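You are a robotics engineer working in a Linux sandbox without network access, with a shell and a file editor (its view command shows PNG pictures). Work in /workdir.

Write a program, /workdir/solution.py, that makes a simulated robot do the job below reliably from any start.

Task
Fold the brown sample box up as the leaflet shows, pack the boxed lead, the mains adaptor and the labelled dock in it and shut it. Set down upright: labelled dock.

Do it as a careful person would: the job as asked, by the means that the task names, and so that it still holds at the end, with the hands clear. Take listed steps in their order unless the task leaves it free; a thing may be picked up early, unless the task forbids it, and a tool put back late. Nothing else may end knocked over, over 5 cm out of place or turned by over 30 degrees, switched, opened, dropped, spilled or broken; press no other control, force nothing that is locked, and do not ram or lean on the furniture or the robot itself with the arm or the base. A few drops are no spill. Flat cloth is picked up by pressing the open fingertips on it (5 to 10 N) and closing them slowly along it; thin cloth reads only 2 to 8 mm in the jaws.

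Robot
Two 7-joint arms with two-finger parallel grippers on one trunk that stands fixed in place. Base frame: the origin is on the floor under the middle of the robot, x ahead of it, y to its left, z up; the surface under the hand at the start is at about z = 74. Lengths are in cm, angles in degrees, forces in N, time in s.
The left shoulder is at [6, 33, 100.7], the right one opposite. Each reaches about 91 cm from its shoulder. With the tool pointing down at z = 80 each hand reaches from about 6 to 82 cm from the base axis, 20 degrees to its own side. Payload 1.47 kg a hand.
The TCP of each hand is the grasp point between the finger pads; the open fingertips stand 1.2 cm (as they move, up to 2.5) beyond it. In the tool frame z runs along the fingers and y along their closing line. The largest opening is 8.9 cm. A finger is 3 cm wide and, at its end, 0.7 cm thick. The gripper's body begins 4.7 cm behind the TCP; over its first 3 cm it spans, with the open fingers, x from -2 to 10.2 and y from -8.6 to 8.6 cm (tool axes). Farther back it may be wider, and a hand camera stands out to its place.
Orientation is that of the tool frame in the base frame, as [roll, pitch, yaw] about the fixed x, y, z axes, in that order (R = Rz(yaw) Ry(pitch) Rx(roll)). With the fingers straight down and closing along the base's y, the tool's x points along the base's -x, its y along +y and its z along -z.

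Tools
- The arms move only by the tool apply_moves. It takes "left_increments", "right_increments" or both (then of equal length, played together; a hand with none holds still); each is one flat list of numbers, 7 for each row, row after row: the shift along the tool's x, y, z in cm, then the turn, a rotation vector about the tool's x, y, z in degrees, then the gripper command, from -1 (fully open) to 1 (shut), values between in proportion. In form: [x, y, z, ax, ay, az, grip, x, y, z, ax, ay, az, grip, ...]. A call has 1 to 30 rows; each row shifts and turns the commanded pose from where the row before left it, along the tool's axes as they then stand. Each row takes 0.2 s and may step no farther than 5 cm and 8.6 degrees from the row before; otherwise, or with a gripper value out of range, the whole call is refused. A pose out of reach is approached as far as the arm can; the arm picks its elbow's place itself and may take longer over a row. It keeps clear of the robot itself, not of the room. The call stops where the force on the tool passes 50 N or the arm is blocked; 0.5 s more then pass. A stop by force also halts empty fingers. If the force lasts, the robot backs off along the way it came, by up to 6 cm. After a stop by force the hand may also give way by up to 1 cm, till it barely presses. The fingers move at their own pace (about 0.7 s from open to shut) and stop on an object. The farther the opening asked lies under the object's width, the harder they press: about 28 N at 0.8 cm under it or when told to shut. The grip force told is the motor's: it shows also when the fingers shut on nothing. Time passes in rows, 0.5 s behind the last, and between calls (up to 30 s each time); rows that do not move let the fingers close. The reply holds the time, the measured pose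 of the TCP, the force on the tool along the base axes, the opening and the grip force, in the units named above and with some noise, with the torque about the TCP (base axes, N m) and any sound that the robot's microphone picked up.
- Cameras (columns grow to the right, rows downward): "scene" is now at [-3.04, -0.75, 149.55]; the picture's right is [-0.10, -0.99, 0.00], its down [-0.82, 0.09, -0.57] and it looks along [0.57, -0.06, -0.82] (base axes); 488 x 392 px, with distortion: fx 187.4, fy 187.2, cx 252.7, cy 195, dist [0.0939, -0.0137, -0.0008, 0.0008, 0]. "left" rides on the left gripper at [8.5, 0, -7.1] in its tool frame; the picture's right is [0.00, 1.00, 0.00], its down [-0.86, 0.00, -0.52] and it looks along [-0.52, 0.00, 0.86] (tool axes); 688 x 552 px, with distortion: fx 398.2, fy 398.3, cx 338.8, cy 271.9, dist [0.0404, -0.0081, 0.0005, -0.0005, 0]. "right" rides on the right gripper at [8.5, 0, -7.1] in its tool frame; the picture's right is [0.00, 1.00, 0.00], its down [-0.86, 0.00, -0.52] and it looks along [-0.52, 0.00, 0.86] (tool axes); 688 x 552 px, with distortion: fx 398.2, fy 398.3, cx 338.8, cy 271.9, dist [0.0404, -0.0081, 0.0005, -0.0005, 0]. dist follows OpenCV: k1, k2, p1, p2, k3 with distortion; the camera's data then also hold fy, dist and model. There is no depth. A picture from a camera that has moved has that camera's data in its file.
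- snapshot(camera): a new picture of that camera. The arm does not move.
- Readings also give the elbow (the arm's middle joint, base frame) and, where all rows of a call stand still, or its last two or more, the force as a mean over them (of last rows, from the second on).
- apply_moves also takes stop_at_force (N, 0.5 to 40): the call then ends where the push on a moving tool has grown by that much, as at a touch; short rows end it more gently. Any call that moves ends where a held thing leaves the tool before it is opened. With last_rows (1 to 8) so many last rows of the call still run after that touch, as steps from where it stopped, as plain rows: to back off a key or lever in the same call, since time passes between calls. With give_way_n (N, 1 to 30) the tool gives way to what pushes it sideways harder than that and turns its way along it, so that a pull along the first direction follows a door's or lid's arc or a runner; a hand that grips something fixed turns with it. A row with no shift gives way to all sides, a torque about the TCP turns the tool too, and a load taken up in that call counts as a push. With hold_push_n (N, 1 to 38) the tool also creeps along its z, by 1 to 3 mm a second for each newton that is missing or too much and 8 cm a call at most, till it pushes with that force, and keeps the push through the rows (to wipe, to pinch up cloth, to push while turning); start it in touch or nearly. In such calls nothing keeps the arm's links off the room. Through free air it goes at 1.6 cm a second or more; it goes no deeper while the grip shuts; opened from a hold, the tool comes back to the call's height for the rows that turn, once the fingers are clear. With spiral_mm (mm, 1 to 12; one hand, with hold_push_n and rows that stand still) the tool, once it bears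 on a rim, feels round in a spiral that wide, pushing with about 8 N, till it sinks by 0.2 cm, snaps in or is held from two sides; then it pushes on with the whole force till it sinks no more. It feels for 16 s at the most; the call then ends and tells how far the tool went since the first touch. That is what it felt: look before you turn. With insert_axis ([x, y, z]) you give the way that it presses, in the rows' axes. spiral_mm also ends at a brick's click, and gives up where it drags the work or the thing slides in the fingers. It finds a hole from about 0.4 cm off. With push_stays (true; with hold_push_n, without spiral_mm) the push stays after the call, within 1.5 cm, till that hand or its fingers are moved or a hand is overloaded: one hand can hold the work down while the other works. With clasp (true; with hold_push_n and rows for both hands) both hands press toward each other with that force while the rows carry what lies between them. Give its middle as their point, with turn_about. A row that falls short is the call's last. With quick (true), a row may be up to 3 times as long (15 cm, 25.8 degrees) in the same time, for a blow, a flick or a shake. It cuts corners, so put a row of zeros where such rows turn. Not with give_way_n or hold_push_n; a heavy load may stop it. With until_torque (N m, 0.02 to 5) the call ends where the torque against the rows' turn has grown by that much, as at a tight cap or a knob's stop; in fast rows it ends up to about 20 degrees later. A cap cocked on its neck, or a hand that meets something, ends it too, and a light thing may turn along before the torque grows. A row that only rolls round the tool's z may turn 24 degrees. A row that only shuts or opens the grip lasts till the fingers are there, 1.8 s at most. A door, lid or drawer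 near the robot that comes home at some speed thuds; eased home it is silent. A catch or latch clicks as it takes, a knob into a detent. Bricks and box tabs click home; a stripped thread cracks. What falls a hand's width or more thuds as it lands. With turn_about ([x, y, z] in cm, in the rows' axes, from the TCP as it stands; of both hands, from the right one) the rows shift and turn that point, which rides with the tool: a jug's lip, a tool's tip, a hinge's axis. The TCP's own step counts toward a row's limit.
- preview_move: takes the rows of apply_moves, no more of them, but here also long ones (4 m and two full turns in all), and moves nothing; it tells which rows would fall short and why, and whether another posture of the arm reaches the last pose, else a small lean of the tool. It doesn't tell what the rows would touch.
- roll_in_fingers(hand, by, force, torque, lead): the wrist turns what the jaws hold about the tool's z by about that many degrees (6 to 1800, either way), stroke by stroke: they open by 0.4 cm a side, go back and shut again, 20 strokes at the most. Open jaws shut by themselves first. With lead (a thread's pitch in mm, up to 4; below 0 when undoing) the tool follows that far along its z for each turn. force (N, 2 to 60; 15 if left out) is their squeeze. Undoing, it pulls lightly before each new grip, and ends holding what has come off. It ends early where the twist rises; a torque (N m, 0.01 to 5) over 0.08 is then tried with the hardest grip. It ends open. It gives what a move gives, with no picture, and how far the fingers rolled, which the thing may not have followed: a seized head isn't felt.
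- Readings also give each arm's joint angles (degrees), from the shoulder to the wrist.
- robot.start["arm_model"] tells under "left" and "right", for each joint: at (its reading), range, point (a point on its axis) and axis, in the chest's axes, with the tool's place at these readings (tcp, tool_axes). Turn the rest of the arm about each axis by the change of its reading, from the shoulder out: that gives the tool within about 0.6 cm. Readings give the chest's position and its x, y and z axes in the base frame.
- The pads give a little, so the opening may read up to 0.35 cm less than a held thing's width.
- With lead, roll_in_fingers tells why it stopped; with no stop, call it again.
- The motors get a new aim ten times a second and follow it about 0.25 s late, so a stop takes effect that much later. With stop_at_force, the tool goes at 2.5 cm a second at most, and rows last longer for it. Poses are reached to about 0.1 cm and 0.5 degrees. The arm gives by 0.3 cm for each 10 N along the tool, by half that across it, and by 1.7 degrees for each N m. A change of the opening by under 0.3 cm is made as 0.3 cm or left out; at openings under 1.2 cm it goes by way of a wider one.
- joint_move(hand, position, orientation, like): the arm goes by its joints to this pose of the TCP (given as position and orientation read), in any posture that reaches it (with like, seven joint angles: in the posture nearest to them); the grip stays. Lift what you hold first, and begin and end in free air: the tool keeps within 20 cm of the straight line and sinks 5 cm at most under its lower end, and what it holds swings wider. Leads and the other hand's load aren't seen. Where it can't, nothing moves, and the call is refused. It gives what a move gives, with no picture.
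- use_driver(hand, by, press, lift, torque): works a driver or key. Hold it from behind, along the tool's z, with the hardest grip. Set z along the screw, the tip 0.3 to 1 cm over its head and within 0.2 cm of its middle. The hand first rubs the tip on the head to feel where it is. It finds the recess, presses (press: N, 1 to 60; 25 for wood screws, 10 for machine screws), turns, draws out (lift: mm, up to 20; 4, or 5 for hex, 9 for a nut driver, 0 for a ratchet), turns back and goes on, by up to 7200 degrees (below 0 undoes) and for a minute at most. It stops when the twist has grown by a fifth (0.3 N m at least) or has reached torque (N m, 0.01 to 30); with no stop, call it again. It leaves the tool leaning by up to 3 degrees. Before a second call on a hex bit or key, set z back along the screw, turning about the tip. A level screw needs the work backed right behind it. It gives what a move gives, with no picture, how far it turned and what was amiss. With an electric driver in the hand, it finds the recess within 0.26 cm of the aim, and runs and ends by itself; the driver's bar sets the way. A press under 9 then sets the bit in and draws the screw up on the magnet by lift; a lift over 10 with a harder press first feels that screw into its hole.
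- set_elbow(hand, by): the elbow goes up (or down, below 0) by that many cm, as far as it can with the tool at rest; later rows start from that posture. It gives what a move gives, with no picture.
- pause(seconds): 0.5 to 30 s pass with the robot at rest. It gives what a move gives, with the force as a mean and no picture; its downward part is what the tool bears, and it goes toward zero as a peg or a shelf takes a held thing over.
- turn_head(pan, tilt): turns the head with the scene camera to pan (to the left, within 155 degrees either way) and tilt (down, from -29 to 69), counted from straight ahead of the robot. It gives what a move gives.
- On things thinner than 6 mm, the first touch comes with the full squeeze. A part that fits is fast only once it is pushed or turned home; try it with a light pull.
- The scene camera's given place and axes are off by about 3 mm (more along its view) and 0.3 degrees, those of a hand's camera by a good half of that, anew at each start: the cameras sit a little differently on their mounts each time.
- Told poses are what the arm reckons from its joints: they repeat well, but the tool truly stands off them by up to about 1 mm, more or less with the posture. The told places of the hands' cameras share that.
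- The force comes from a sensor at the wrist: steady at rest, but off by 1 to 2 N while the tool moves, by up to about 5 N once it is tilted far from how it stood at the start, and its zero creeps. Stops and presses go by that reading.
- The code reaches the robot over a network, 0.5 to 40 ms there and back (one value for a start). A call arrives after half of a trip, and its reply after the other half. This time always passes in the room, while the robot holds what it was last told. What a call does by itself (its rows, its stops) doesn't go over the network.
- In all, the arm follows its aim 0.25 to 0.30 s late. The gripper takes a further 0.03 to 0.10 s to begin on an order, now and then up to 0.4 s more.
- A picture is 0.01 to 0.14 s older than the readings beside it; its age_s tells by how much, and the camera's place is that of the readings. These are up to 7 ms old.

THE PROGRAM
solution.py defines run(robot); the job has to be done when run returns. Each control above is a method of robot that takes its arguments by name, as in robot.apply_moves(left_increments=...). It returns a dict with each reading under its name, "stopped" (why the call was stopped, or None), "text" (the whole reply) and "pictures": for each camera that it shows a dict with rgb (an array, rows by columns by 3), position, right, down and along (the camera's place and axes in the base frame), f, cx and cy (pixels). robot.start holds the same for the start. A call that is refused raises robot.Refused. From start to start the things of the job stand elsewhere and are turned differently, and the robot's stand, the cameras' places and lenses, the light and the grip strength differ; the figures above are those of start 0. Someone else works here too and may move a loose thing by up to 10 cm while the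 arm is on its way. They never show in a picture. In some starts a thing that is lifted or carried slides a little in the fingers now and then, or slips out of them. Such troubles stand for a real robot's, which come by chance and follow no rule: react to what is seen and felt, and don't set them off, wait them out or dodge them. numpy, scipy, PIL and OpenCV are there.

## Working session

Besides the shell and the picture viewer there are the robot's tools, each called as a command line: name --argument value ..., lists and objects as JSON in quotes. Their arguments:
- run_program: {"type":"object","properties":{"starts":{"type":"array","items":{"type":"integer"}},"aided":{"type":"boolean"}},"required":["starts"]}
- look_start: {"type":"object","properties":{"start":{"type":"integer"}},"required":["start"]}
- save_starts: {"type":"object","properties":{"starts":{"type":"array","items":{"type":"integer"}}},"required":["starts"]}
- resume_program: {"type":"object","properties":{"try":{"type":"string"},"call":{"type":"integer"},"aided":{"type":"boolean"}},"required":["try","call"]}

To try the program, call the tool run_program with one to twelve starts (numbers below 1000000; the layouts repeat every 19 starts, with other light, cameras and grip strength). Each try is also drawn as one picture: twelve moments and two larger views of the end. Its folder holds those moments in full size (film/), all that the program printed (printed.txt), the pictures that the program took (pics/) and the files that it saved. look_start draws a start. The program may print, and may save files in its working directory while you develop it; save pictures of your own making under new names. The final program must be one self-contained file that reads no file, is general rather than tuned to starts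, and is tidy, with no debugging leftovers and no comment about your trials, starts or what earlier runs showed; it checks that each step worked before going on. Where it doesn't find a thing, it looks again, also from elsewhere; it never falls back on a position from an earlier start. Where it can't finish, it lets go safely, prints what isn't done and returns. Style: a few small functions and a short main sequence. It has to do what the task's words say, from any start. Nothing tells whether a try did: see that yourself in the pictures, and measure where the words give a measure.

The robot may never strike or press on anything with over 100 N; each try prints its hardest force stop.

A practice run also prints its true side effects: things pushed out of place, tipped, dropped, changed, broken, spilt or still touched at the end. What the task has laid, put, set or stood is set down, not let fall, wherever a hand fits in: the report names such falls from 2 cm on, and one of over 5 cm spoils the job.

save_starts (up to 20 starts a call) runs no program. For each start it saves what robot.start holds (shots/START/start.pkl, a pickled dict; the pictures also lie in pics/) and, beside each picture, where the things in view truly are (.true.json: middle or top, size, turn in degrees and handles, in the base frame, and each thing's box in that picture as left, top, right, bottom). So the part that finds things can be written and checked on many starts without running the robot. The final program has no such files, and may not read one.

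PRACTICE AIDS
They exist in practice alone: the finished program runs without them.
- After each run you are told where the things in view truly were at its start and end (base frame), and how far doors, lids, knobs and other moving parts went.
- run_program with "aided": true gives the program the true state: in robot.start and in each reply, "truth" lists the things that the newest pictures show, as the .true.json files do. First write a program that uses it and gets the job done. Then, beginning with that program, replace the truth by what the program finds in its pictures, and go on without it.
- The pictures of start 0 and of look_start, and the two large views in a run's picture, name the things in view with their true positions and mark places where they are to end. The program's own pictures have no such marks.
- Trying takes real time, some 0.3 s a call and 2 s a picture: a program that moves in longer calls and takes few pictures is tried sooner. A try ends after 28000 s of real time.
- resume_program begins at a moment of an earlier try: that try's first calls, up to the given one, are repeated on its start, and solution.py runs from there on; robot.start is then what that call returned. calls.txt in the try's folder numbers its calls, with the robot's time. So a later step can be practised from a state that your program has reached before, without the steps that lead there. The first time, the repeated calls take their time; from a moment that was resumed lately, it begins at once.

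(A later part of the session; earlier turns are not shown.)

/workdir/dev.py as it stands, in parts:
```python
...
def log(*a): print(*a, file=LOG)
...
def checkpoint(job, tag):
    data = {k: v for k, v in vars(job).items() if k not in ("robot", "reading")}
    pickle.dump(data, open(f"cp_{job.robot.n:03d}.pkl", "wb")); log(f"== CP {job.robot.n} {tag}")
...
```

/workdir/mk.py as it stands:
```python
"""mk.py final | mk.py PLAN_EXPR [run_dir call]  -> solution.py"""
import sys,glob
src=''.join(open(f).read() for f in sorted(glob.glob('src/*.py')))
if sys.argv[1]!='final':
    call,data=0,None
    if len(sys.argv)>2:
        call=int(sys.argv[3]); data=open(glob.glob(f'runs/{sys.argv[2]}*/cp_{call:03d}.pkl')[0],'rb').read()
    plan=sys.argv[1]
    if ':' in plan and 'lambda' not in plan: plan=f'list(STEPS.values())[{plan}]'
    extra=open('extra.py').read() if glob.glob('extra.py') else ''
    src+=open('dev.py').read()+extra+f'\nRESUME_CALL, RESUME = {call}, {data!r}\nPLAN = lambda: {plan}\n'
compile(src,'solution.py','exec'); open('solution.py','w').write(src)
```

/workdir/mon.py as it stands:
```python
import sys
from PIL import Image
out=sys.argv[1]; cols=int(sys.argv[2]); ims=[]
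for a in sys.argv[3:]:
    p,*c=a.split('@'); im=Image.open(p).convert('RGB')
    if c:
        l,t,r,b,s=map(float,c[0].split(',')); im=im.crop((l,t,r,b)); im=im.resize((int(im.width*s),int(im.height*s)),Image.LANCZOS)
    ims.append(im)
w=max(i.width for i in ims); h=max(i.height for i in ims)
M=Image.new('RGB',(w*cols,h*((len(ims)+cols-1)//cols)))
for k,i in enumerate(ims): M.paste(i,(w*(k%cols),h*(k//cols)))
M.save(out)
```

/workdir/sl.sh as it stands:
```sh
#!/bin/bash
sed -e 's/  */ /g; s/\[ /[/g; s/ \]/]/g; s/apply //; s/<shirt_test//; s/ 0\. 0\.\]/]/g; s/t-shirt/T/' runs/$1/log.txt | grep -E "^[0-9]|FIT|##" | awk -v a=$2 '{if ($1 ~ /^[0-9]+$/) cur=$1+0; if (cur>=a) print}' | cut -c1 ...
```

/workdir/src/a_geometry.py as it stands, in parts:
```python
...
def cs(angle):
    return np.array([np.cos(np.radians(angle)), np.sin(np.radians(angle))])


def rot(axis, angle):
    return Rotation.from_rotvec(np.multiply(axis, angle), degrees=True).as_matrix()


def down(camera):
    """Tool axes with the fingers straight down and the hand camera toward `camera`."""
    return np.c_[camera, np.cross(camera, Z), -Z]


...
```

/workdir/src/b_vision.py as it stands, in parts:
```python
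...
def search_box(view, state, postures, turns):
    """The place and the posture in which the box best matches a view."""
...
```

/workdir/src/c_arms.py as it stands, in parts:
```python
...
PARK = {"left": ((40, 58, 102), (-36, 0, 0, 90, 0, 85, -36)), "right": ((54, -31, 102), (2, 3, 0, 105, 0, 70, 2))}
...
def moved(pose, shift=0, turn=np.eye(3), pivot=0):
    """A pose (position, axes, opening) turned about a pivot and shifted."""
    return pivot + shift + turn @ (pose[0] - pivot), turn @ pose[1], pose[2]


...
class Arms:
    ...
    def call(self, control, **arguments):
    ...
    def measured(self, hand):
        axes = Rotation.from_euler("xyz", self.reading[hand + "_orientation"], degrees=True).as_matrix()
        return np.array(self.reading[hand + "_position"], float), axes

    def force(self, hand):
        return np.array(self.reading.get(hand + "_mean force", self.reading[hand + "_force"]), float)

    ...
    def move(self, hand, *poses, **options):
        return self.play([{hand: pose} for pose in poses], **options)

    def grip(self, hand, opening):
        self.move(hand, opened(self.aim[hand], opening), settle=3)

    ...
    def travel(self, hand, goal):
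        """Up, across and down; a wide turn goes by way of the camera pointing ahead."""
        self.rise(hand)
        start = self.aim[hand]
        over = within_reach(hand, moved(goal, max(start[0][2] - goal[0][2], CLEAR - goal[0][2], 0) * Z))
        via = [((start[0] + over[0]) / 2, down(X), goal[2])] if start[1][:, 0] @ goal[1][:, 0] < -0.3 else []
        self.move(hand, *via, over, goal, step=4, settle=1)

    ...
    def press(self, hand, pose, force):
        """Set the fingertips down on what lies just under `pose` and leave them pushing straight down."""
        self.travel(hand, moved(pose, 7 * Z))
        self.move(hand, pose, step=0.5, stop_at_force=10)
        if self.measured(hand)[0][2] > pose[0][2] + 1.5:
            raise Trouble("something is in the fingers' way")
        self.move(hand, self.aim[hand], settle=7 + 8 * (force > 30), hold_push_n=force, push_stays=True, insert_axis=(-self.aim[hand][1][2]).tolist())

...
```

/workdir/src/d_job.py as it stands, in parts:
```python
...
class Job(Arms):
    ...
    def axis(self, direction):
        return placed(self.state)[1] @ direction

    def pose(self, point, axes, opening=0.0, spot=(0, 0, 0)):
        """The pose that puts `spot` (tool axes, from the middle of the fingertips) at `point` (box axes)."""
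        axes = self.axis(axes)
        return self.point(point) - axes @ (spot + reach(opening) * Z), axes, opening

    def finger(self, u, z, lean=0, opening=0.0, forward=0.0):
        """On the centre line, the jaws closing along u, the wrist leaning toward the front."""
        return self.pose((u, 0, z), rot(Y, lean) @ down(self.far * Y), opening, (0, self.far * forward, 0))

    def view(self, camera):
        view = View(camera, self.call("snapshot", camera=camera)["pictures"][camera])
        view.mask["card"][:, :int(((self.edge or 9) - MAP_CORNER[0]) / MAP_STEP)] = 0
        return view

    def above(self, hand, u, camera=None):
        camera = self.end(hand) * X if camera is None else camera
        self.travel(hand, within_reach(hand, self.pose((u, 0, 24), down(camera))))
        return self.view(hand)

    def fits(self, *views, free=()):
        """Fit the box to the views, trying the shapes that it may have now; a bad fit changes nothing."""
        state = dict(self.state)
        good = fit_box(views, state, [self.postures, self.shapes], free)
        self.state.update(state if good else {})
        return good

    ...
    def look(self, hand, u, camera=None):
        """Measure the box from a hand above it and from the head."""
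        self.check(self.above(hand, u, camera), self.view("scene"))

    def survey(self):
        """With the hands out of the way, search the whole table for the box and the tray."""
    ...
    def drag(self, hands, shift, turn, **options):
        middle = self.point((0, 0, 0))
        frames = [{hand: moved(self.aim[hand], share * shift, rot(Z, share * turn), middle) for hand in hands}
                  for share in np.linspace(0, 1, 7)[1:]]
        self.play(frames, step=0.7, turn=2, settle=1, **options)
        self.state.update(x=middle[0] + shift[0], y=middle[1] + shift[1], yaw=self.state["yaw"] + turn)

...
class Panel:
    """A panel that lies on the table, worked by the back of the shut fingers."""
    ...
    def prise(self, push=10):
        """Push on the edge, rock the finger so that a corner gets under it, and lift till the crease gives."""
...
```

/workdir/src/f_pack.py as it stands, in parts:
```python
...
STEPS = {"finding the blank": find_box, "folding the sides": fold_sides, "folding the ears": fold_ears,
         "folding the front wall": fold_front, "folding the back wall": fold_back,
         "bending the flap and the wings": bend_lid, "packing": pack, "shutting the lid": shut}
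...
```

run_program --starts '[6,25,44]' --aided true

```text
start 6: the program ran to its end; ended at 74 s after 33 calls; force stops 1, the hardest at 50 N; side effects: sample box lid is still touched; picture: runs/060_start6/film.png
truly, at the start (base frame, cm): brown sample box middle [48.8, 29.3, 74.2], turned -31.0 degrees; boxed lead middle [55.9, -33.7, 75.4], turned -156.0 degrees; brown sample box inside top [48.9, 29.4, 74.3], turned -31.0 degrees; mains adaptor middle [52.8, -26.1, 75.7], turned -161.0 degrees; labelled dock middle [49.5, -18.2, 76.8], turned -154.0 degrees; yellow tray middle [52.8, -26.1, 74.6], turned -158.0 degrees; brown sample box front wall middle [42.7, 19.2, 74.2], turned to 0.0 degrees (shut 90.0, open 0.0); brown sample box wall top middle [40.8, 16.2, 74.2], turned to -0.0 degrees (shut 90.0, open 0.0); brown sample box inner wall middle [39.1, 13.3, 74.2], turned to -0.0 degrees (shut 90.0, open 0.0); brown sample box left front ear middle [30.8, 27.1, 74.2], turned to 0.0 degrees (shut 90.0, open 0.0); brown sample box right front ear middle [55.2, 12.2, 74.2], turned to 0.0 degrees (shut 90.0, open 0.0); brown sample box left side middle [36.6, 36.7, 74.2], turned to 0.0 degrees (shut 90.0, open 0.0); brown sample box right side middle [61.0, 21.8, 74.2], turned to -0.0 degrees (shut 90.0, open 0.0); brown sample box back wall middle [55.0, 39.4, 74.2], turned to 0.6 degrees (shut 90.0, open 0.0); polishing cloth middle [74.4, -37.8, 76.2], its own corners [[74.2, -35.4, 74.3], [64.8, -38.6, 74.1], [76.6, -34.5, 79.1], [85.9, -39.0, 74.1]], 19% lying open; brown sample box left back ear middle [42.5, 46.3, 74.2], turned to 0.0 degrees (shut 90.0, open 0.0)
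truly, at the end (base frame, cm): brown sample box middle [45.7, 22.8, 74.2], turned -30.0 degrees; boxed lead middle [55.9, -33.7, 75.4], turned -156.0 degrees; brown sample box inside top [45.8, 22.9, 74.3], turned -30.0 degrees; mains adaptor middle [52.8, -26.1, 75.7], turned -161.0 degrees; labelled dock middle [49.5, -18.2, 76.8], turned -154.0 degrees; brown sample box back wall middle [51.6, 33.0, 74.1], turned to 0.0 degrees (shut 90.0, open 0.0); brown sample box lid middle [57.2, 42.8, 74.3], turned to 1.4 degrees (shut 90.0, open 0.0); brown sample box lid flap middle [62.6, 52.2, 74.9], turned to 5.3 degrees (shut 90.0, open 0.0); grey t-shirt middle [70.3, 57.6, 77.8], its own corners (two of the hem, then the upper outer ends) [[71.1, 47.7, 74.2], [69.9, 58.5, 74.2], [86.6, 55.3, 75.3], [63.7, 49.7, 74.3]], the middle of its top edge [72.0, 70.7, 74.3], 14% lying open; brown sample box right lid wing middle [68.8, 36.6, 74.4], turned to -0.0 degrees (shut 90.0, open 0.0); brown sample box right back ear middle [63.7, 25.4, 74.2], turned to 0.0 degrees (shut 90.0, open 0.0); brown sample box left lid wing middle [46.0, 49.7, 74.3], turned to -0.5 degrees (shut 90.0, open 0.0); brown sample box left back ear middle [38.9, 39.7, 74.2], turned to 0.1 degrees (shut 90.0, open 0.0); brown sample box right side middle [58.1, 15.6, 74.2], turned to 0.1 degrees (shut 90.0, open 0.0); brown sample box left side middle [33.3, 29.9, 74.2], turned to 1.2 degrees (shut 90.0, open 0.0); brown sample box front wall middle [39.8, 12.5, 74.2], turned to -0.0 degrees (shut 90.0, open 0.0)
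truly, parts that move: brown sample box front wall turns from 90 (shut) to 0 (open) degrees: 0 at the start, -0.1 to 0 on the way, -0 at the end; brown sample box wall top turns from 90 (shut) to 0 (open) degrees: -0 at the start, -0 to 0.3 on the way, 0.3 at the end; brown sample box inner wall turns from 90 (shut) to 0 (open) degrees: -0 at the start, -0 to -0 on the way, -0 at the end; brown sample box left front ear turns from 90 (shut) to 0 (open) degrees: 0 at the start, 0 to 0.1 on the way, 0.1 at the end; brown sample box right front ear turns from 90 (shut) to 0 (open) degrees: 0 at the start, 0 to 0.1 on the way, 0.1 at the end; brown sample box left side turns from 90 (shut) to 0 (open) degrees: 0 at the start, 0 to 1.4 on the way, 1.2 at the end; brown sample box right side turns from 90 (shut) to 0 (open) degrees: -0 at the start, -0 to 0.1 on the way, 0.1 at the end; brown sample box back wall turns from 90 (shut) to 0 (open) degrees: 0.6 at the start, -0.1 to 0.6 on the way, 0 at the end
TROUBLE stopped in row 4 (right hand): the force on the tool passed its limit at 50 N (the readings are from after the stop); the commanded pose is now the measured one
t=74 calls=33 (45.6,23.2,-120.7) err(-0.1,0.4,-0.7) tilt 0/0 fl=0/5

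start 25: the program ran to its end; ended at 42 s after 17 calls; force stops 0; side effects: sample box lid is still touched; sample box left dust is still touched; picture: runs/060_start25/film.png
truly, at the start (base frame, cm): brown sample box middle [48.8, 29.2, 74.2], turned -31.0 degrees; boxed lead middle [55.9, -33.7, 75.4], turned -156.0 degrees; brown sample box inside top [48.9, 29.4, 74.3], turned -31.0 degrees; mains adaptor middle [52.8, -26.1, 75.7], turned -161.0 degrees; labelled dock middle [49.5, -18.3, 76.8], turned -154.0 degrees; yellow tray middle [52.8, -26.1, 74.6], turned -158.0 degrees; brown sample box wall top middle [40.8, 16.2, 74.2], turned to -0.0 degrees (shut 90.0, open 0.0); brown sample box front wall middle [42.7, 19.2, 74.2], turned to 0.0 degrees (shut 90.0, open 0.0); brown sample box inner wall middle [39.1, 13.3, 74.2], turned to -0.0 degrees (shut 90.0, open 0.0); brown sample box right front ear middle [55.2, 12.2, 74.2], turned to 0.0 degrees (shut 90.0, open 0.0); brown sample box left front ear middle [30.8, 27.1, 74.2], turned to 0.0 degrees (shut 90.0, open 0.0); brown sample box right side middle [61.1, 21.8, 74.2], turned to -0.0 degrees (shut 90.0, open 0.0); brown sample box left side middle [36.6, 36.7, 74.2], turned to 0.0 degrees (shut 90.0, open 0.0); polishing cloth middle [74.4, -37.8, 76.2], its own corners [[74.2, -35.5, 74.3], [64.8, -38.6, 74.1], [76.6, -34.5, 79.1], [85.9, -39.0, 74.1]], 19% lying open; brown sample box back wall middle [55.0, 39.3, 74.2], turned to 0.6 degrees (shut 90.0, open 0.0); brown sample box right back ear middle [66.9, 31.4, 74.2], turned to 0.0 degrees (shut 90.0, open 0.0)
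truly, at the end (base frame, cm): brown sample box middle [45.3, 23.0, 74.2], turned -31.0 degrees; boxed lead middle [55.9, -33.7, 75.4], turned -156.0 degrees; brown sample box inside top [45.4, 23.1, 74.3], turned -31.0 degrees; mains adaptor middle [52.8, -26.1, 75.7], turned -161.0 degrees; labelled dock middle [49.5, -18.3, 76.8], turned -154.0 degrees; brown sample box left lid wing middle [46.3, 49.9, 74.2], turned to -0.6 degrees (shut 90.0, open 0.0); brown sample box back wall middle [51.5, 33.1, 74.1], turned to -0.0 degrees (shut 90.0, open 0.0); brown sample box lid middle [57.4, 42.7, 74.3], turned to 0.7 degrees (shut 90.0, open 0.0); brown sample box left back ear middle [39.0, 40.0, 74.2], turned to 0.1 degrees (shut 90.0, open 0.0); brown sample box right lid wing middle [68.8, 36.2, 74.3], turned to -0.0 degrees (shut 90.0, open 0.0); brown sample box right back ear middle [63.4, 25.1, 74.2], turned to 0.0 degrees (shut 90.0, open 0.0); brown sample box lid flap middle [63.0, 52.0, 74.4], turned to 0.3 degrees (shut 90.0, open 0.0); brown sample box right side middle [57.5, 15.5, 74.2], turned to 0.3 degrees (shut 90.0, open 0.0); brown sample box left side middle [33.1, 30.4, 74.2], turned to 1.3 degrees (shut 90.0, open 0.0); grey t-shirt middle [70.8, 58.3, 78.0], its own corners (two of the hem, then the upper outer ends) [[70.9, 47.4, 74.1], [70.2, 59.6, 74.2], [86.5, 54.9, 75.3], [63.9, 49.1, 74.1]], the middle of its top edge [73.4, 71.6, 74.3], 14% lying open; brown sample box front wall middle [39.1, 12.9, 74.2], turned to -0.0 degrees (shut 90.0, open 0.0)
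truly, parts that move: brown sample box wall top turns from 90 (shut) to 0 (open) degrees: -0 at the start, -0 to 1.2 on the way, 0.9 at the end; brown sample box front wall turns from 90 (shut) to 0 (open) degrees: 0 at the start, 0 to 0 on the way, -0 at the end; brown sample box inner wall turns from 90 (shut) to 0 (open) degrees: -0 at the start, -0 to 0.2 on the way, 0.2 at the end; brown sample box right front ear turns from 90 (shut) to 0 (open) degrees: 0 at the start, 0 to 0.2 on the way, 0.2 at the end; brown sample box left front ear turns from 90 (shut) to 0 (open) degrees: 0 at the start, 0 to 0.1 on the way, 0.1 at the end; brown sample box right side turns from 90 (shut) to 0 (open) degrees: -0 at the start, -0 to 0.5 on the way, 0.3 at the end; brown sample box left side turns from 90 (shut) to 0 (open) degrees: 0 at the start, 0 to 1.4 on the way, 1.3 at the end; brown sample box back wall turns from 90 (shut) to 0 (open) degrees: 0.6 at the start, -0.1 to 0.8 on the way, -0 at the end
TROUBLE right hand out of reach, approached as far as the arm can: row 4 (row 4: the arm is stretched; short by 0.0 cm and 0.0 degrees)
t=42 calls=17 (45.1,23.3,-121.2) err(-0.2,0.3,-0.2) tilt 0/0

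start 44: the program ran to its end; ended at 42 s after 17 calls; force stops 0; side effects: sample box lid is still touched; sample box left dust is still touched; picture: runs/060_start44/film.png
truly, at the start (base frame, cm): brown sample box middle [48.8, 29.3, 74.2], turned -31.0 degrees; boxed lead middle [55.9, -33.7, 75.4], turned -156.0 degrees; brown sample box inside top [48.9, 29.4, 74.3], turned -31.0 degrees; mains adaptor middle [52.8, -26.1, 75.7], turned -161.0 degrees; labelled dock middle [49.5, -18.2, 76.8], turned -154.0 degrees; brown sample box front wall middle [42.7, 19.2, 74.2], turned to 0.0 degrees (shut 90.0, open 0.0); brown sample box wall top middle [40.8, 16.2, 74.2], turned to -0.0 degrees (shut 90.0, open 0.0); brown sample box inner wall middle [39.1, 13.3, 74.2], turned to -0.0 degrees (shut 90.0, open 0.0); yellow tray middle [52.8, -26.1, 74.6], turned -158.0 degrees; brown sample box left front ear middle [30.8, 27.1, 74.2], turned to 0.0 degrees (shut 90.0, open 0.0); brown sample box left side middle [36.6, 36.7, 74.2], turned to 0.0 degrees (shut 90.0, open 0.0); brown sample box right front ear middle [55.2, 12.2, 74.2], turned to 0.0 degrees (shut 90.0, open 0.0); brown sample box right side middle [61.0, 21.8, 74.2], turned to -0.0 degrees (shut 90.0, open 0.0); brown sample box back wall middle [55.0, 39.4, 74.2], turned to 0.6 degrees (shut 90.0, open 0.0); brown sample box left back ear middle [42.5, 46.3, 74.2], turned to 0.0 degrees (shut 90.0, open 0.0); brown sample box right back ear middle [66.9, 31.4, 74.2], turned to 0.0 degrees (shut 90.0, open 0.0)
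truly, at the end (base frame, cm): brown sample box middle [45.4, 22.8, 74.2], turned -31.0 degrees; boxed lead middle [55.9, -33.7, 75.4], turned -156.0 degrees; brown sample box inside top [45.5, 22.9, 74.3], turned -31.0 degrees; mains adaptor middle [52.8, -26.1, 75.7], turned -161.0 degrees; labelled dock middle [49.5, -18.2, 76.8], turned -154.0 degrees; brown sample box left lid wing middle [46.2, 49.7, 74.2], turned to -0.6 degrees (shut 90.0, open 0.0); brown sample box back wall middle [51.5, 32.9, 74.2], turned to 0.0 degrees (shut 90.0, open 0.0); brown sample box lid middle [57.3, 42.6, 74.2], turned to 0.6 degrees (shut 90.0, open 0.0); brown sample box left back ear middle [38.9, 39.8, 74.2], turned to 0.1 degrees (shut 90.0, open 0.0); brown sample box right lid wing middle [68.8, 36.2, 74.3], turned to 0.0 degrees (shut 90.0, open 0.0); brown sample box right back ear middle [63.4, 25.1, 74.2], turned to 0.0 degrees (shut 90.0, open 0.0); brown sample box lid flap middle [62.8, 51.9, 74.4], turned to 0.7 degrees (shut 90.0, open 0.0); brown sample box right side middle [57.7, 15.4, 74.2], turned to -0.0 degrees (shut 90.0, open 0.0); brown sample box left side middle [33.1, 30.2, 74.2], turned to 1.3 degrees (shut 90.0, open 0.0); grey t-shirt middle [70.8, 58.2, 78.0], its own corners (two of the hem, then the upper outer ends) [[70.8, 47.3, 74.1], [70.2, 59.4, 74.2], [86.6, 55.1, 75.3], [63.2, 48.6, 74.0]], the middle of its top edge [73.0, 71.4, 74.3], 14% lying open; brown sample box front wall middle [39.3, 12.7, 74.2], turned to -0.0 degrees (shut 90.0, open 0.0)
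truly, parts that move: brown sample box front wall turns from 90 (shut) to 0 (open) degrees: 0 at the start, 0 to 0 on the way, -0 at the end; brown sample box wall top turns from 90 (shut) to 0 (open) degrees: -0 at the start, -0 to 0.3 on the way, 0.3 at the end; brown sample box inner wall turns from 90 (shut) to 0 (open) degrees: -0 at the start, -0 to -0 on the way, -0 at the end; brown sample box left front ear turns from 90 (shut) to 0 (open) degrees: 0 at the start, 0 to 0.1 on the way, 0.1 at the end; brown sample box left side turns from 90 (shut) to 0 (open) degrees: 0 at the start, 0 to 1.5 on the way, 1.3 at the end; brown sample box right front ear turns from 90 (shut) to 0 (open) degrees: 0 at the start, 0 to 0.1 on the way, 0.1 at the end; brown sample box right side turns from 90 (shut) to 0 (open) degrees: -0 at the start, -0 to -0 on the way, -0 at the end; brown sample box back wall turns from 90 (shut) to 0 (open) degrees: 0.6 at the start, -0.1 to 0.6 on the way, 0 at the end
TROUBLE right hand out of reach, approached as far as the arm can: row 2 (row 2: the arm is stretched; short by 0.0 cm and 0.0 degrees)
t=42 calls=17 (44.9,23.9,-121.5) err(-0.5,1.1,-0.5) tilt 0/0
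```

```bash
cd /workdir; ./sl.sh 060_start6 11 170; ls runs/060_start6/pics | grep png | tr '\n' ' '; python3 mon.py v.png 2 $(ls runs/060_start6/pics/0[123]*_left.png) runs/060_start6/film/$(ls runs/060_start6/film | tail -2 | head -1)
```

```text
11 32s drag l[46.2 48.4 76.8] F[4.2 8.7 19.5] w0.0/22 r[38. 11.7 76.7] F[5.5 8.9 22.6] w0.0/22 {box[45.3 23.1 74.2 -32. 0.]} 
12 32s snaps scene view<dev_view 
 FIT 132cm 0.0s (45.2,23.0,-121.7) err(-0.1,-0.1,0.3) tilt 0/0
13 34s rise<travel<press r[37.6 11.1 90.] F[-0.1 -0.3 0.4] w0.0/23 {s-=1 w-=1} 
14 37s travel<press r[55.6 35.9 83.5] F[-0.1 -0.1 0.5] w0.0/23 q[53 71 2 44 2 28 83] e[23.5 -9.4 105.4] {T[70.8 58.3 78.]} 
15 41s press r[55.7 35.9 76.8] F[-0.2 -0.5 2.8] w0.0/22 {fl=2} 
16 43s press r[56. 36.4 76.5] F[-7. -9.4 19.4] w0.0/22 {w-=-0} 
17 46s rise<travel<above l[45.8 47.8 90.6] F[-0.2 0.1 0.1] w0.0/22 {fl=0} 
18 48s travel<above<look l[60.9 48.5 100.4] F[0.1 0.2 0.3] w0.0/23 q[-19 19 4 86 -1 75 44] e[19.8 37.4 126.7] 
19 48s snaps left view<dev_view<above 
20 48s snaps scene view<dev_view<look 
 FIT 235cm 0.1s (45.6,23.2,-120.7) err(0.1,0.2,0.3) tilt 0/0
21 52s travel<prise l[59. 59.7 83.9] F[-0.1 0.2 0.2] w0.0/23 q[-36 32 11 95 -8 53 -48] e[22.7 43.9 122.8] 
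22 56s prise l[59. 59.7 76.9] F[-0.2 0.3 0.2] w0.0/23 {li=1} 
23 57s prise l[59. 59.7 77.] F[-0.1 0.1 0.1] w0.0/22 {fl=-1} 
24 58s prise l[59. 59.8 76.5] F[0. 0.1 0.3] w0.0/23 
25 60s prise l[59.1 59.8 76.4] F[-1.2 -0.2 3.7] w0.0/23 
26 62s prise l[58.8 59.3 76.5] F[1.4 3.3 4.9] w0.0/22 
27 64s prise l[58.5 58.9 76.5] F[2.3 4. 3.4] w0.0/23 
28 66s prise l[58.5 58.9 76.5] F[6. 8.4 3.3] w0.0/23 
29 67s prise l[58.7 58.7 76.7] F[4.9 10.1 1.7] w0.0/22 {fl=1} 
30 69s prise l[58.7 58.6 76.7] F[7.2 10.6 -0.5] w0.0/22 {fl=0} 
31 72s prise l[57.6 57.3 80.4] F[7.5 17. -1.5] w0.0/22 {li=3 fl=37 box[45.7 22.7 74.2 -30. 0.] T[70.2 57.4 78.7]} 
32 74s prise l[58.5 58.1 79.9] F[0. 0. 0.2] w0.0/23 {li=1 fl=5 T[70.3 57.6 77.8]} STOP stopped in row 4 (right hand): the force on the tool passed its limit at 50 N (the 
## TROUBLE stopped in row 4 (right hand): the force on the tool passed its limit at 50 N (the readings are from after the stop); the commanded pose is now the measured on
33 74s snaps scene view<dev_view 
## t=74 calls=33 (45.6,23.2,-120.7) err(-0.1,0.4,-0.7) tilt 0/0 fl=0/5
000_left.png 000_right.png 000_scene.png 005_scene.png 016_scene.png 025_left.png 026_scene.png 043_scene.png 
```

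View /workdir/v.png

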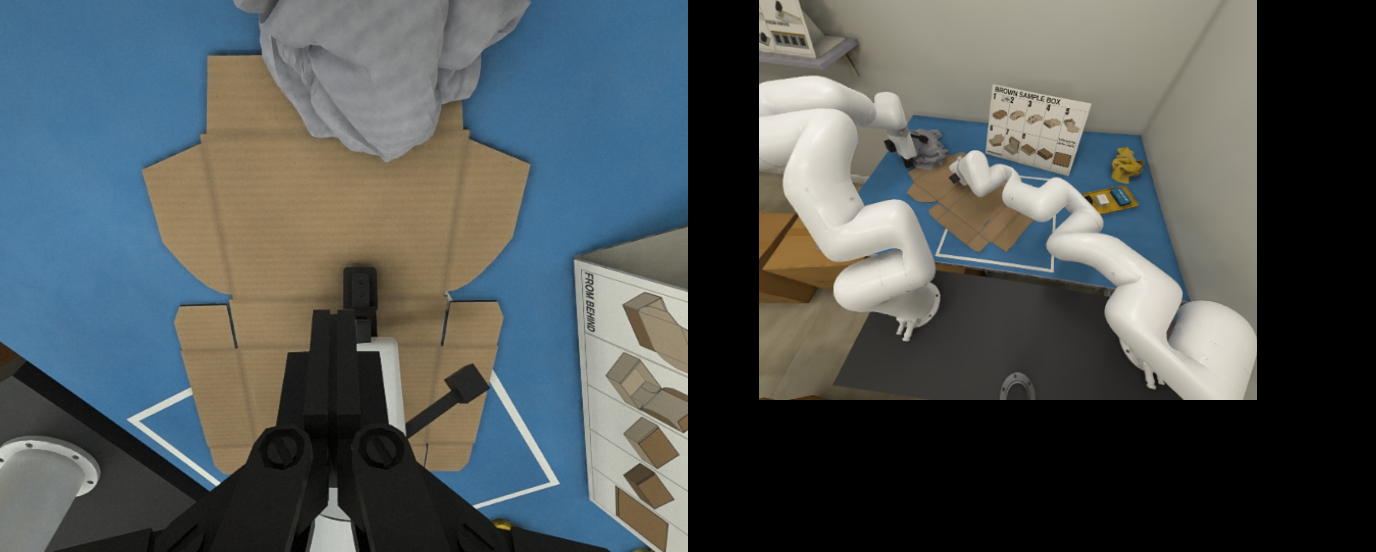

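```bash
cd /workdir; sed -n '30,33p' runs/060_start6/calls.txt | cut -c1-120; cat > extra.py <<'E'

def go_on(job):
    job.aim = {h: (*job.measured(h), 0.0) for h in PARK}
    panel = Panel(job, "left", (-31.26, -7), -X, 5.44)
    outward = job.axis(-X)
    start = job.aim["left"]
    at = lambda a: moved(start, 5.44 * (cs(a) - cs(42)) @ np.array([outward, Z]) - np.clip((a - 60) / 30, 0, 1) * 0.9 * Z)
    job.move("left", *map(at, range(46, 71, 4)), step=0.5, settle=1)
    job.move("left", *map(at, range(74, 96, 4)), step=0.5, settle=1)
    job.view("left")
    job.move("left", *map(at, range(98, 125, 4)), step=0.5, settle=1)
    job.call("pause", seconds=2)
    job.view("left")
    checkpoint(job, "over")
    job.move("left", *map(at, range(120, 79, -5)), step=0.8)
    job.move("left", moved(job.aim["left"], 1.5 * outward + 6 * Z), step=1)
    job.above("left", -30, -X)
    checkpoint(job, "folded")
    job.drag(["right"], 5 * job.axis(X), 0, hold_push_n=25, insert_axis=(-job.aim["right"][1][2]).tolist())
    job.view("left")
E
python3 mk.py '[go_on]' 060_start6 33
```

```text
30 68.7 s apply_moves
31 72.3 s apply_moves
32 73.6 s apply_moves
33 73.6 s snapshot
Traceback (most recent call last):
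  File "/workdir/mk.py", line 7, in <module>
    call=int(sys.argv[3]); data=open(glob.glob(f'runs/{sys.argv[2]}*/cp_{call:03d}.pkl')[0],'rb').read()
                                     ~~~~~~~~~~~~~~~~~~~~~~~~~~~~~~~~~~~~~~~~~~~~~~~~~~~^^^
IndexError: list index out of range
```

resume_program --try "runs/060_start6" --call 31 --aided true

```text
start 6: the program ran to its end; ended at 176 s after 47 calls; force stops 1, the hardest at 51 N; side effects: staff tee was pushed out of place; sample box lid is still touched; picture: runs/061_start6/film.png
truly, at the start (base frame, cm): brown sample box middle [48.8, 29.3, 74.2], turned -31.0 degrees; boxed lead middle [55.9, -33.7, 75.4], turned -156.0 degrees; brown sample box inside top [48.9, 29.4, 74.3], turned -31.0 degrees; mains adaptor middle [52.8, -26.1, 75.7], turned -161.0 degrees; labelled dock middle [49.5, -18.2, 76.8], turned -154.0 degrees; yellow tray middle [52.8, -26.1, 74.6], turned -158.0 degrees; brown sample box front wall middle [42.7, 19.2, 74.2], turned to 0.0 degrees (shut 90.0, open 0.0); brown sample box wall top middle [40.8, 16.2, 74.2], turned to -0.0 degrees (shut 90.0, open 0.0); brown sample box inner wall middle [39.1, 13.3, 74.2], turned to -0.0 degrees (shut 90.0, open 0.0); brown sample box left front ear middle [30.8, 27.1, 74.2], turned to 0.0 degrees (shut 90.0, open 0.0); brown sample box right front ear middle [55.2, 12.2, 74.2], turned to 0.0 degrees (shut 90.0, open 0.0); brown sample box left side middle [36.6, 36.7, 74.2], turned to 0.0 degrees (shut 90.0, open 0.0); brown sample box right side middle [61.0, 21.8, 74.2], turned to -0.0 degrees (shut 90.0, open 0.0); brown sample box back wall middle [55.0, 39.4, 74.2], turned to 0.6 degrees (shut 90.0, open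 0.0); polishing cloth middle [74.4, -37.8, 76.2], its own corners [[74.2, -35.4, 74.3], [64.8, -38.6, 74.1], [76.6, -34.5, 79.1], [85.9, -39.0, 74.1]], 19% lying open; brown sample box left back ear middle [42.5, 46.3, 74.2], turned to 0.0 degrees (shut 90.0, open 0.0)
truly, at the end (base frame, cm): brown sample box middle [41.1, 14.0, 74.2], turned -29.0 degrees; brown sample box inside top [41.2, 14.1, 74.3], turned -29.0 degrees; labelled dock middle [49.5, -18.2, 76.8], turned -154.0 degrees; brown sample box back wall middle [47.0, 24.3, 74.1], turned to 0.0 degrees (shut 90.0, open 0.0); brown sample box lid middle [52.5, 34.1, 74.2], turned to 0.7 degrees (shut 90.0, open 0.0); brown sample box right lid wing middle [64.1, 28.0, 74.3], turned to 0.7 degrees (shut 90.0, open 0.0); brown sample box right back ear middle [59.1, 16.8, 74.2], turned to 0.0 degrees (shut 90.0, open 0.0); brown sample box left lid wing middle [41.2, 40.9, 74.2], turned to -0.1 degrees (shut 90.0, open 0.0); brown sample box left back ear middle [34.2, 30.8, 74.2], turned to 0.0 degrees (shut 90.0, open 0.0); brown sample box lid flap middle [57.6, 43.2, 75.9], turned to 33.5 degrees (shut 90.0, open 0.0); brown sample box right side middle [53.6, 7.0, 74.2], turned to 0.1 degrees (shut 90.0, open 0.0); brown sample box left side middle [28.7, 21.0, 74.2], turned to 0.8 degrees (shut 90.0, open 0.0); grey t-shirt middle [67.8, 51.8, 77.2], its own corners (two of the hem, then the upper outer ends) [[65.5, 39.2, 74.2], [69.4, 55.6, 74.2], [86.0, 58.8, 75.3], [58.8, 41.1, 74.8]], the middle of its top edge [65.7, 61.9, 74.2], 18% lying open; brown sample box front wall middle [35.3, 3.7, 74.2], turned to -0.0 degrees (shut 90.0, open 0.0); brown sample box right front ear middle [48.1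, -2.9, 74.2], turned to 0.0 degrees (shut 90.0, open 0.0); brown sample box wall top middle [33.6, 0.6, 74.2], turned to 0.3 degrees (shut 90.0, open 0.0)
truly, parts that move: brown sample box front wall turns from 90 (shut) to 0 (open) degrees: 0 at the start, -0.1 to 0 on the way, -0 at the end; brown sample box wall top turns from 90 (shut) to 0 (open) degrees: -0 at the start, -0 to 0.4 on the way, 0.3 at the end; brown sample box inner wall turns from 90 (shut) to 0 (open) degrees: -0 at the start, -0 to -0 on the way, -0 at the end; brown sample box left front ear turns from 90 (shut) to 0 (open) degrees: 0 at the start, 0 to 0.1 on the way, 0.1 at the end; brown sample box right front ear turns from 90 (shut) to 0 (open) degrees: 0 at the start, 0 to 0.1 on the way, 0 at the end; brown sample box left side turns from 90 (shut) to 0 (open) degrees: 0 at the start, 0 to 1.4 on the way, 0.8 at the end; brown sample box right side turns from 90 (shut) to 0 (open) degrees: -0 at the start, -0 to 0.1 on the way, 0.1 at the end; brown sample box back wall turns from 90 (shut) to 0 (open) degrees: 0.6 at the start, -0.1 to 0.6 on the way, 0 at the end
TROUBLE stopped in row 13 (right hand): the force on the tool passed its limit at 51 N (the readings are from after the stop); the commanded pose is now the measured one
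t=176 calls=47 (41.4,15.1,-119.7) err(0.3,1.1,-0.7) tilt 0/0 fl=0/34
```

```bash
cd /workdir; ./sl.sh 061_start6 20 150; ls runs/061_start6/pics | grep png | tr '\n' ' '; ls runs/061_start6/*.pkl runs/060_start6/*.pkl | tr '\n' ' '; python3 mon.py v.png 3 $(ls runs/061_start6/pics/*_left.png | tail -3)
```

```text
20 121s press r[51.2 28. 76.5] F[-7.1 -9.5 21.5] w0.0/22 {w-=-0} 
21 123s rise<travel<above l[41. 39.6 90.8] F[0. -0.2 -0.1] w0.0/20 
22 125s travel<above<look l[56.4 40.6 100.4] F[0.2 -0.1 0.1] w0.0/20 q[-23 7 15 103 -2 71 53] e[14.4 35. 129.2] 
23 125s snaps left view<dev_view<above 
24 125s snaps scene view<dev_view<look 
 FIT 225cm 0.1s (41.4,15.1,-119.7) err(0.0,0.1,0.3) tilt 0/0 fl=0/12
25 130s travel<prise l[54.3 51.9 83.9] F[0. 0. 0.1] w0.0/20 q[-34 19 14 115 -7 47 -41] e[18.7 40.2 126.7] 
26 133s prise l[54.3 51.9 76.9] F[0.1 -0.1 0.2] w0.0/21 
27 134s prise l[54.3 51.9 77.] F[0.1 -0.1 0.1] w0.0/21 
28 136s prise l[54.2 52. 76.5] F[0.1 -0.3 0.4] w0.0/21 
29 137s prise l[54.3 52. 76.5] F[-1.5 -0.6 3.8] w0.0/20 
30 140s prise l[54.1 51.5 76.5] F[5.1 5.6 1.9] w0.0/21 
31 141s prise l[54.1 51.5 76.5] F[5.2 7.9 4.2] w0.0/20 
32 142s prise l[54. 51.5 76.5] F[5.8 9. 3.5] w0.0/21 
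33 143s prise l[54.1 51.4 76.7] F[2.7 8.3 2.5] w0.0/21 {fl=16} 
34 145s prise l[54.3 51.2 76.7] F[4.7 9.3 1.] w0.0/21 
35 148s prise l[53.1 49. 80.1] F[2.4 4.8 -1.9] w0.0/21 {fl=60 T[68. 52.8 77.9]} 
36 150s prise l[55.1 52.2 80.2] F[0.2 -0.3 -0.1] w0.0/21 {fl=16 T[68.1 53. 77.3]} 
37 150s snaps left view<dev_view 
38 152s rise<travel<sweep l[55.1 52.2 91.9] F[0.1 0. -0.1] w0.0/20 
39 154s travel<sweep<fold l[54.3 51.8 77.6] F[0.1 -0.1 -0.1] w0.0/21 q[-30 26 9 117 -7 37 -46] e[21.6 41. 124.8] 
40 160s sweep<fold l[50.3 44.9 81.1] F[3.2 5.6 -0.9] w0.0/21 {fl=113 T[67.5 51.3 77.5]} 
41 165s pause fold 
42 168s fold l[52.1 48. 87.5] F[0.1 -0.1 -0.2] w0.0/21 {fl=38 T[67.8 52. 77.2]} 
43 169s rise<travel<above l[52.2 47.9 92.] F[0.1 -0.3 -0.1] w0.0/21 
44 172s travel<above l[59.2 46.4 100.3] F[0.1 -0.3 0.] w0.0/21 q[-19 14 5 93 -2 73 47] e[17.9 36.5 127.8] 
45 172s snaps left view<dev_view<above 
46 176s drag r[50.9 27.2 76.5] F[-1.5 -0.2 2.4] w0.0/23 {fl=34 box[41.1 14. 74.2 -29. 0.]} STOP stopped in row 13 (right hand): the force on the tool 
## TROUBLE stopped in row 13 (right hand): the force on the tool passed its limit at 51 N (the readings are from after the stop); the commanded pose i
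47 176s snaps scene view<dev_view 
## t=176 calls=47 (41.4,15.1,-119.7) err(0.3,1.1,-0.7) tilt 0/0 fl=0/34
054_scene.png 065_scene.png 074_left.png 075_scene.png 091_left.png 101_left.png 103_scene.png runs/060_start6/cp_000.pkl runs/060_start6/cp_016.pkl runs/060_start6/cp_032.pkl runs/060_start6/fit_004.pkl runs/060_start6/fit_012.pkl runs/060_start6/fit_020.pkl runs/061_start6/cp_000.pkl runs/061_start6/cp_020.pkl runs/061_start6/cp_037.pkl runs/061_start6/cp_045.pkl runs/061_start6/cp_046.pkl runs/061_start6/fit_008.pkl runs/061_start6/fit_016.pkl runs/061_start6/fit_024.pkl 
```

View /workdir/v.png

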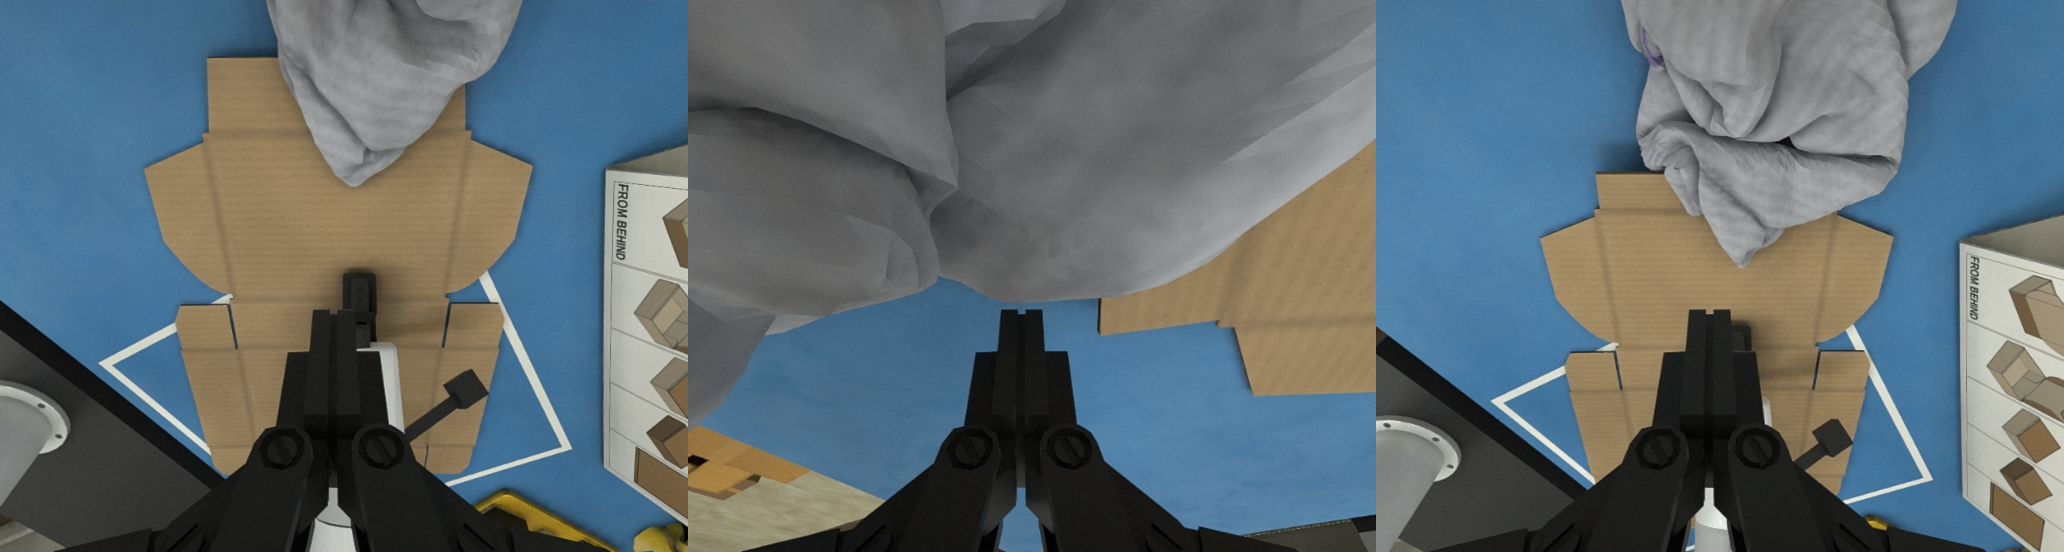

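```bash
cd /workdir; cat > extra.py <<'E'

def shirt_test(job):
    n = int(os.getcwd().split("start")[-1])
    job.survey()
    job.press("right", job.finger(12, 0.6, 6), 12)
    job.press("left", job.pose((-24, -12.5, 0.6), down(-X)), 12)
    job.drag(PARK, job.axis(X) * 12, 0, hold_push_n=20, push_stays=True)
    view = job.view("scene")
    job.state = search_box(view, job.state, [], range(-10, 11, 5)); job.fits(view)
    job.press("right", job.pose((-18.3, 2, 0.6), rot(Y, 42) @ down(Y)), 29)
    def safe(f):
        try: f()
        except Trouble as t:
            log("## kicked", t)
            job.move("right", job.aim["right"], settle=7, hold_push_n=20, push_stays=True, insert_axis=(-job.aim["right"][1][2]).tolist())
    job.look("left", -30, -X)
    panel = Panel(job, "left", (-31.26, -7.3), -X, 5.44)
    move = job.move
    job.move = lambda hand, *poses, **k: None if k.get("step") == 1 and k.get("settle") == 1 else move(hand, *poses, **k)
    panel.prise()
    del job.move
    checkpoint(job, "prised")
    outward, start, top = job.axis(-X), job.aim["left"], {6: 104, 25: 120, 44: 148}[n]
    at = lambda a: moved(start, 5.44 * (cs(a) - cs(48)) @ np.array([outward, Z]) - np.clip((a - 60) / 30, 0, 1) * 0.9 * Z)
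    safe(lambda: job.move("left", *map(at, range(52, 73, 4)), step=0.5, settle=1))
    safe(lambda: job.move("left", *map(at, range(76, top + 1, 4)), step=0.5, settle=5))
    job.view("left")
    checkpoint(job, "over")
    safe(lambda: job.move("left", *map(at, range(top, 69, -6)), panel.at(7, 3), step=0.8))
    job.above("left", -30, -X)
    checkpoint(job, "folded")
    hold = lambda u, z, w: job.pose((u, 2, z), down(-X), w)
    job.travel("left", hold(-29.3, 9, 8.5))
    job.move("left", hold(-29.3, 1.2, 8.5), step=0.5, stop_at_force=6)
    safe(lambda: job.move("left", *[hold(-29.3, 1.3, w) for w in (7, 5.5, 4, 2.5, 1, 0, 0, 0)]))
    job.view("left")
    safe(lambda: job.move("left", hold(-32, 4.8, 0), step=0.6, settle=1))
    for u in (-35, -38, -41, -44):
        safe(lambda: job.move("left", hold(u, 4.8, 0), step=0.6, settle=1))
        if np.linalg.norm(job.force("left")) > 14: break
    job.view("left")
    job.grip("left", 5)
    job.above("left", -33, -X)

def plan():
    n = int(os.getcwd().split("start")[-1])
    return [shirt_test] if n % 19 in (6, 9) else list(STEPS.values())
E
python3 mk.py 'plan()' && echo built
```

```text
built
```

```bash
cd /workdir && ls && cat extra.py && wc -l src/*.py
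```

```text
cases.pkl
ct.py
dev.py
devlib.py
dry.py
ed.py
exp.py
extra.py
it1.py
it2.py
it3.py
it4.py
it5.py
it6.py
it7.py
it8.py
k1.py
k2.py
k3.py
k4.py
k5.py
k6.py
k7.py
kin.py
kt.py
lg.sh
lib.py
mk.py
mk.sh
mon.py
old_solution_040.py
ops.py
pics
rf.py
rl.sh
runs
shots
sl.sh
solution.py
src
start0
sub.py
summ.py
t1.py
t2.py
t3.py
t4.py
t5.py
t6.py
t7.py
t8.py
t9.py
v.png
vt.py

def shirt_test(job):
    n = int(os.getcwd().split("start")[-1])
    job.survey()
    job.press("right", job.finger(12, 0.6, 6), 12)
    job.press("left", job.pose((-24, -12.5, 0.6), down(-X)), 12)
    job.drag(PARK, job.axis(X) * 12, 0, hold_push_n=20, push_stays=True)
    view = job.view("scene")
    job.state = search_box(view, job.state, [], range(-10, 11, 5)); job.fits(view)
    job.press("right", job.pose((-18.3, 2, 0.6), rot(Y, 42) @ down(Y)), 29)
    def safe(f):
        try: f()
        except Trouble as t:
            log("## kicked", t)
            job.move("right", job.aim["right"], settle=7, hold_push_n=20, push_stays=True, insert_axis=(-job.aim["right"][1][2]).tolist())
    job.look("left", -30, -X)
    panel = Panel(job, "left", (-31.26, -7.3), -X, 5.44)
    move = job.move
    job.move = lambda hand, *poses, **k: None if k.get("step") == 1 and k.get("settle") == 1 else move(hand, *poses, **k)
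    panel.prise()
    del job.move
    checkpoint(job, "prised")
    outward, start, top = job.axis(-X), job.aim["left"], {6: 104, 25: 120, 44: 148}[n]
    at = lambda a: moved(start, 5.44 * (cs(a) - cs(48)) @ np.array([outward, Z]) - np.clip((a - 60) / 30, 0, 1) * 0.9 * Z)
    safe(lambda: job.move("left", *map(at, range(52, 73, 4)), step=0.5, settle=1))
    safe(lambda: job.move("left", *map(at, range(76, top + 1, 4)), step=0.5, settle=5))
    job.view("left")
    checkpoint(job, "over")
    safe(lambda: job.move("left", *map(at, range(top, 69, -6)), panel.at(7, 3), step=0.8))
    job.above("left", -30, -X)
    checkpoint(job, "folded")
    hold = lambda u, z, w: job.pose((u, 2, z), down(-X), w)
    job.travel("left", hold(-29.3, 9, 8.5))
    job.move("left", hold(-29.3, 1.2, 8.5), step=0.5, stop_at_force=6)
    safe(lambda: job.move("left", *[hold(-29.3, 1.3, w) for w in (7, 5.5, 4, 2.5, 1, 0, 0, 0)]))
    job.view("left")
    safe(lambda: job.move("left", hold(-32, 4.8, 0), step=0.6, settle=1))
    for u in (-35, -38, -41, -44):
        safe(lambda: job.move("left", hold(u, 4.8, 0), step=0.6, settle=1))
        if np.linalg.norm(job.force("left")) > 14: break
    job.view("left")
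    job.grip("left", 5)
    job.above("left", -33, -X)

def plan():
    n = int(os.getcwd().split("start")[-1])
    return [shirt_test] if n % 19 in (6, 9) else list(STEPS.values())
  100 src/a_geometry.py
  254 src/b_vision.py
  157 src/c_arms.py
  243 src/d_job.py
  201 src/e_steps.py
  182 src/f_pack.py
 1137 total
```

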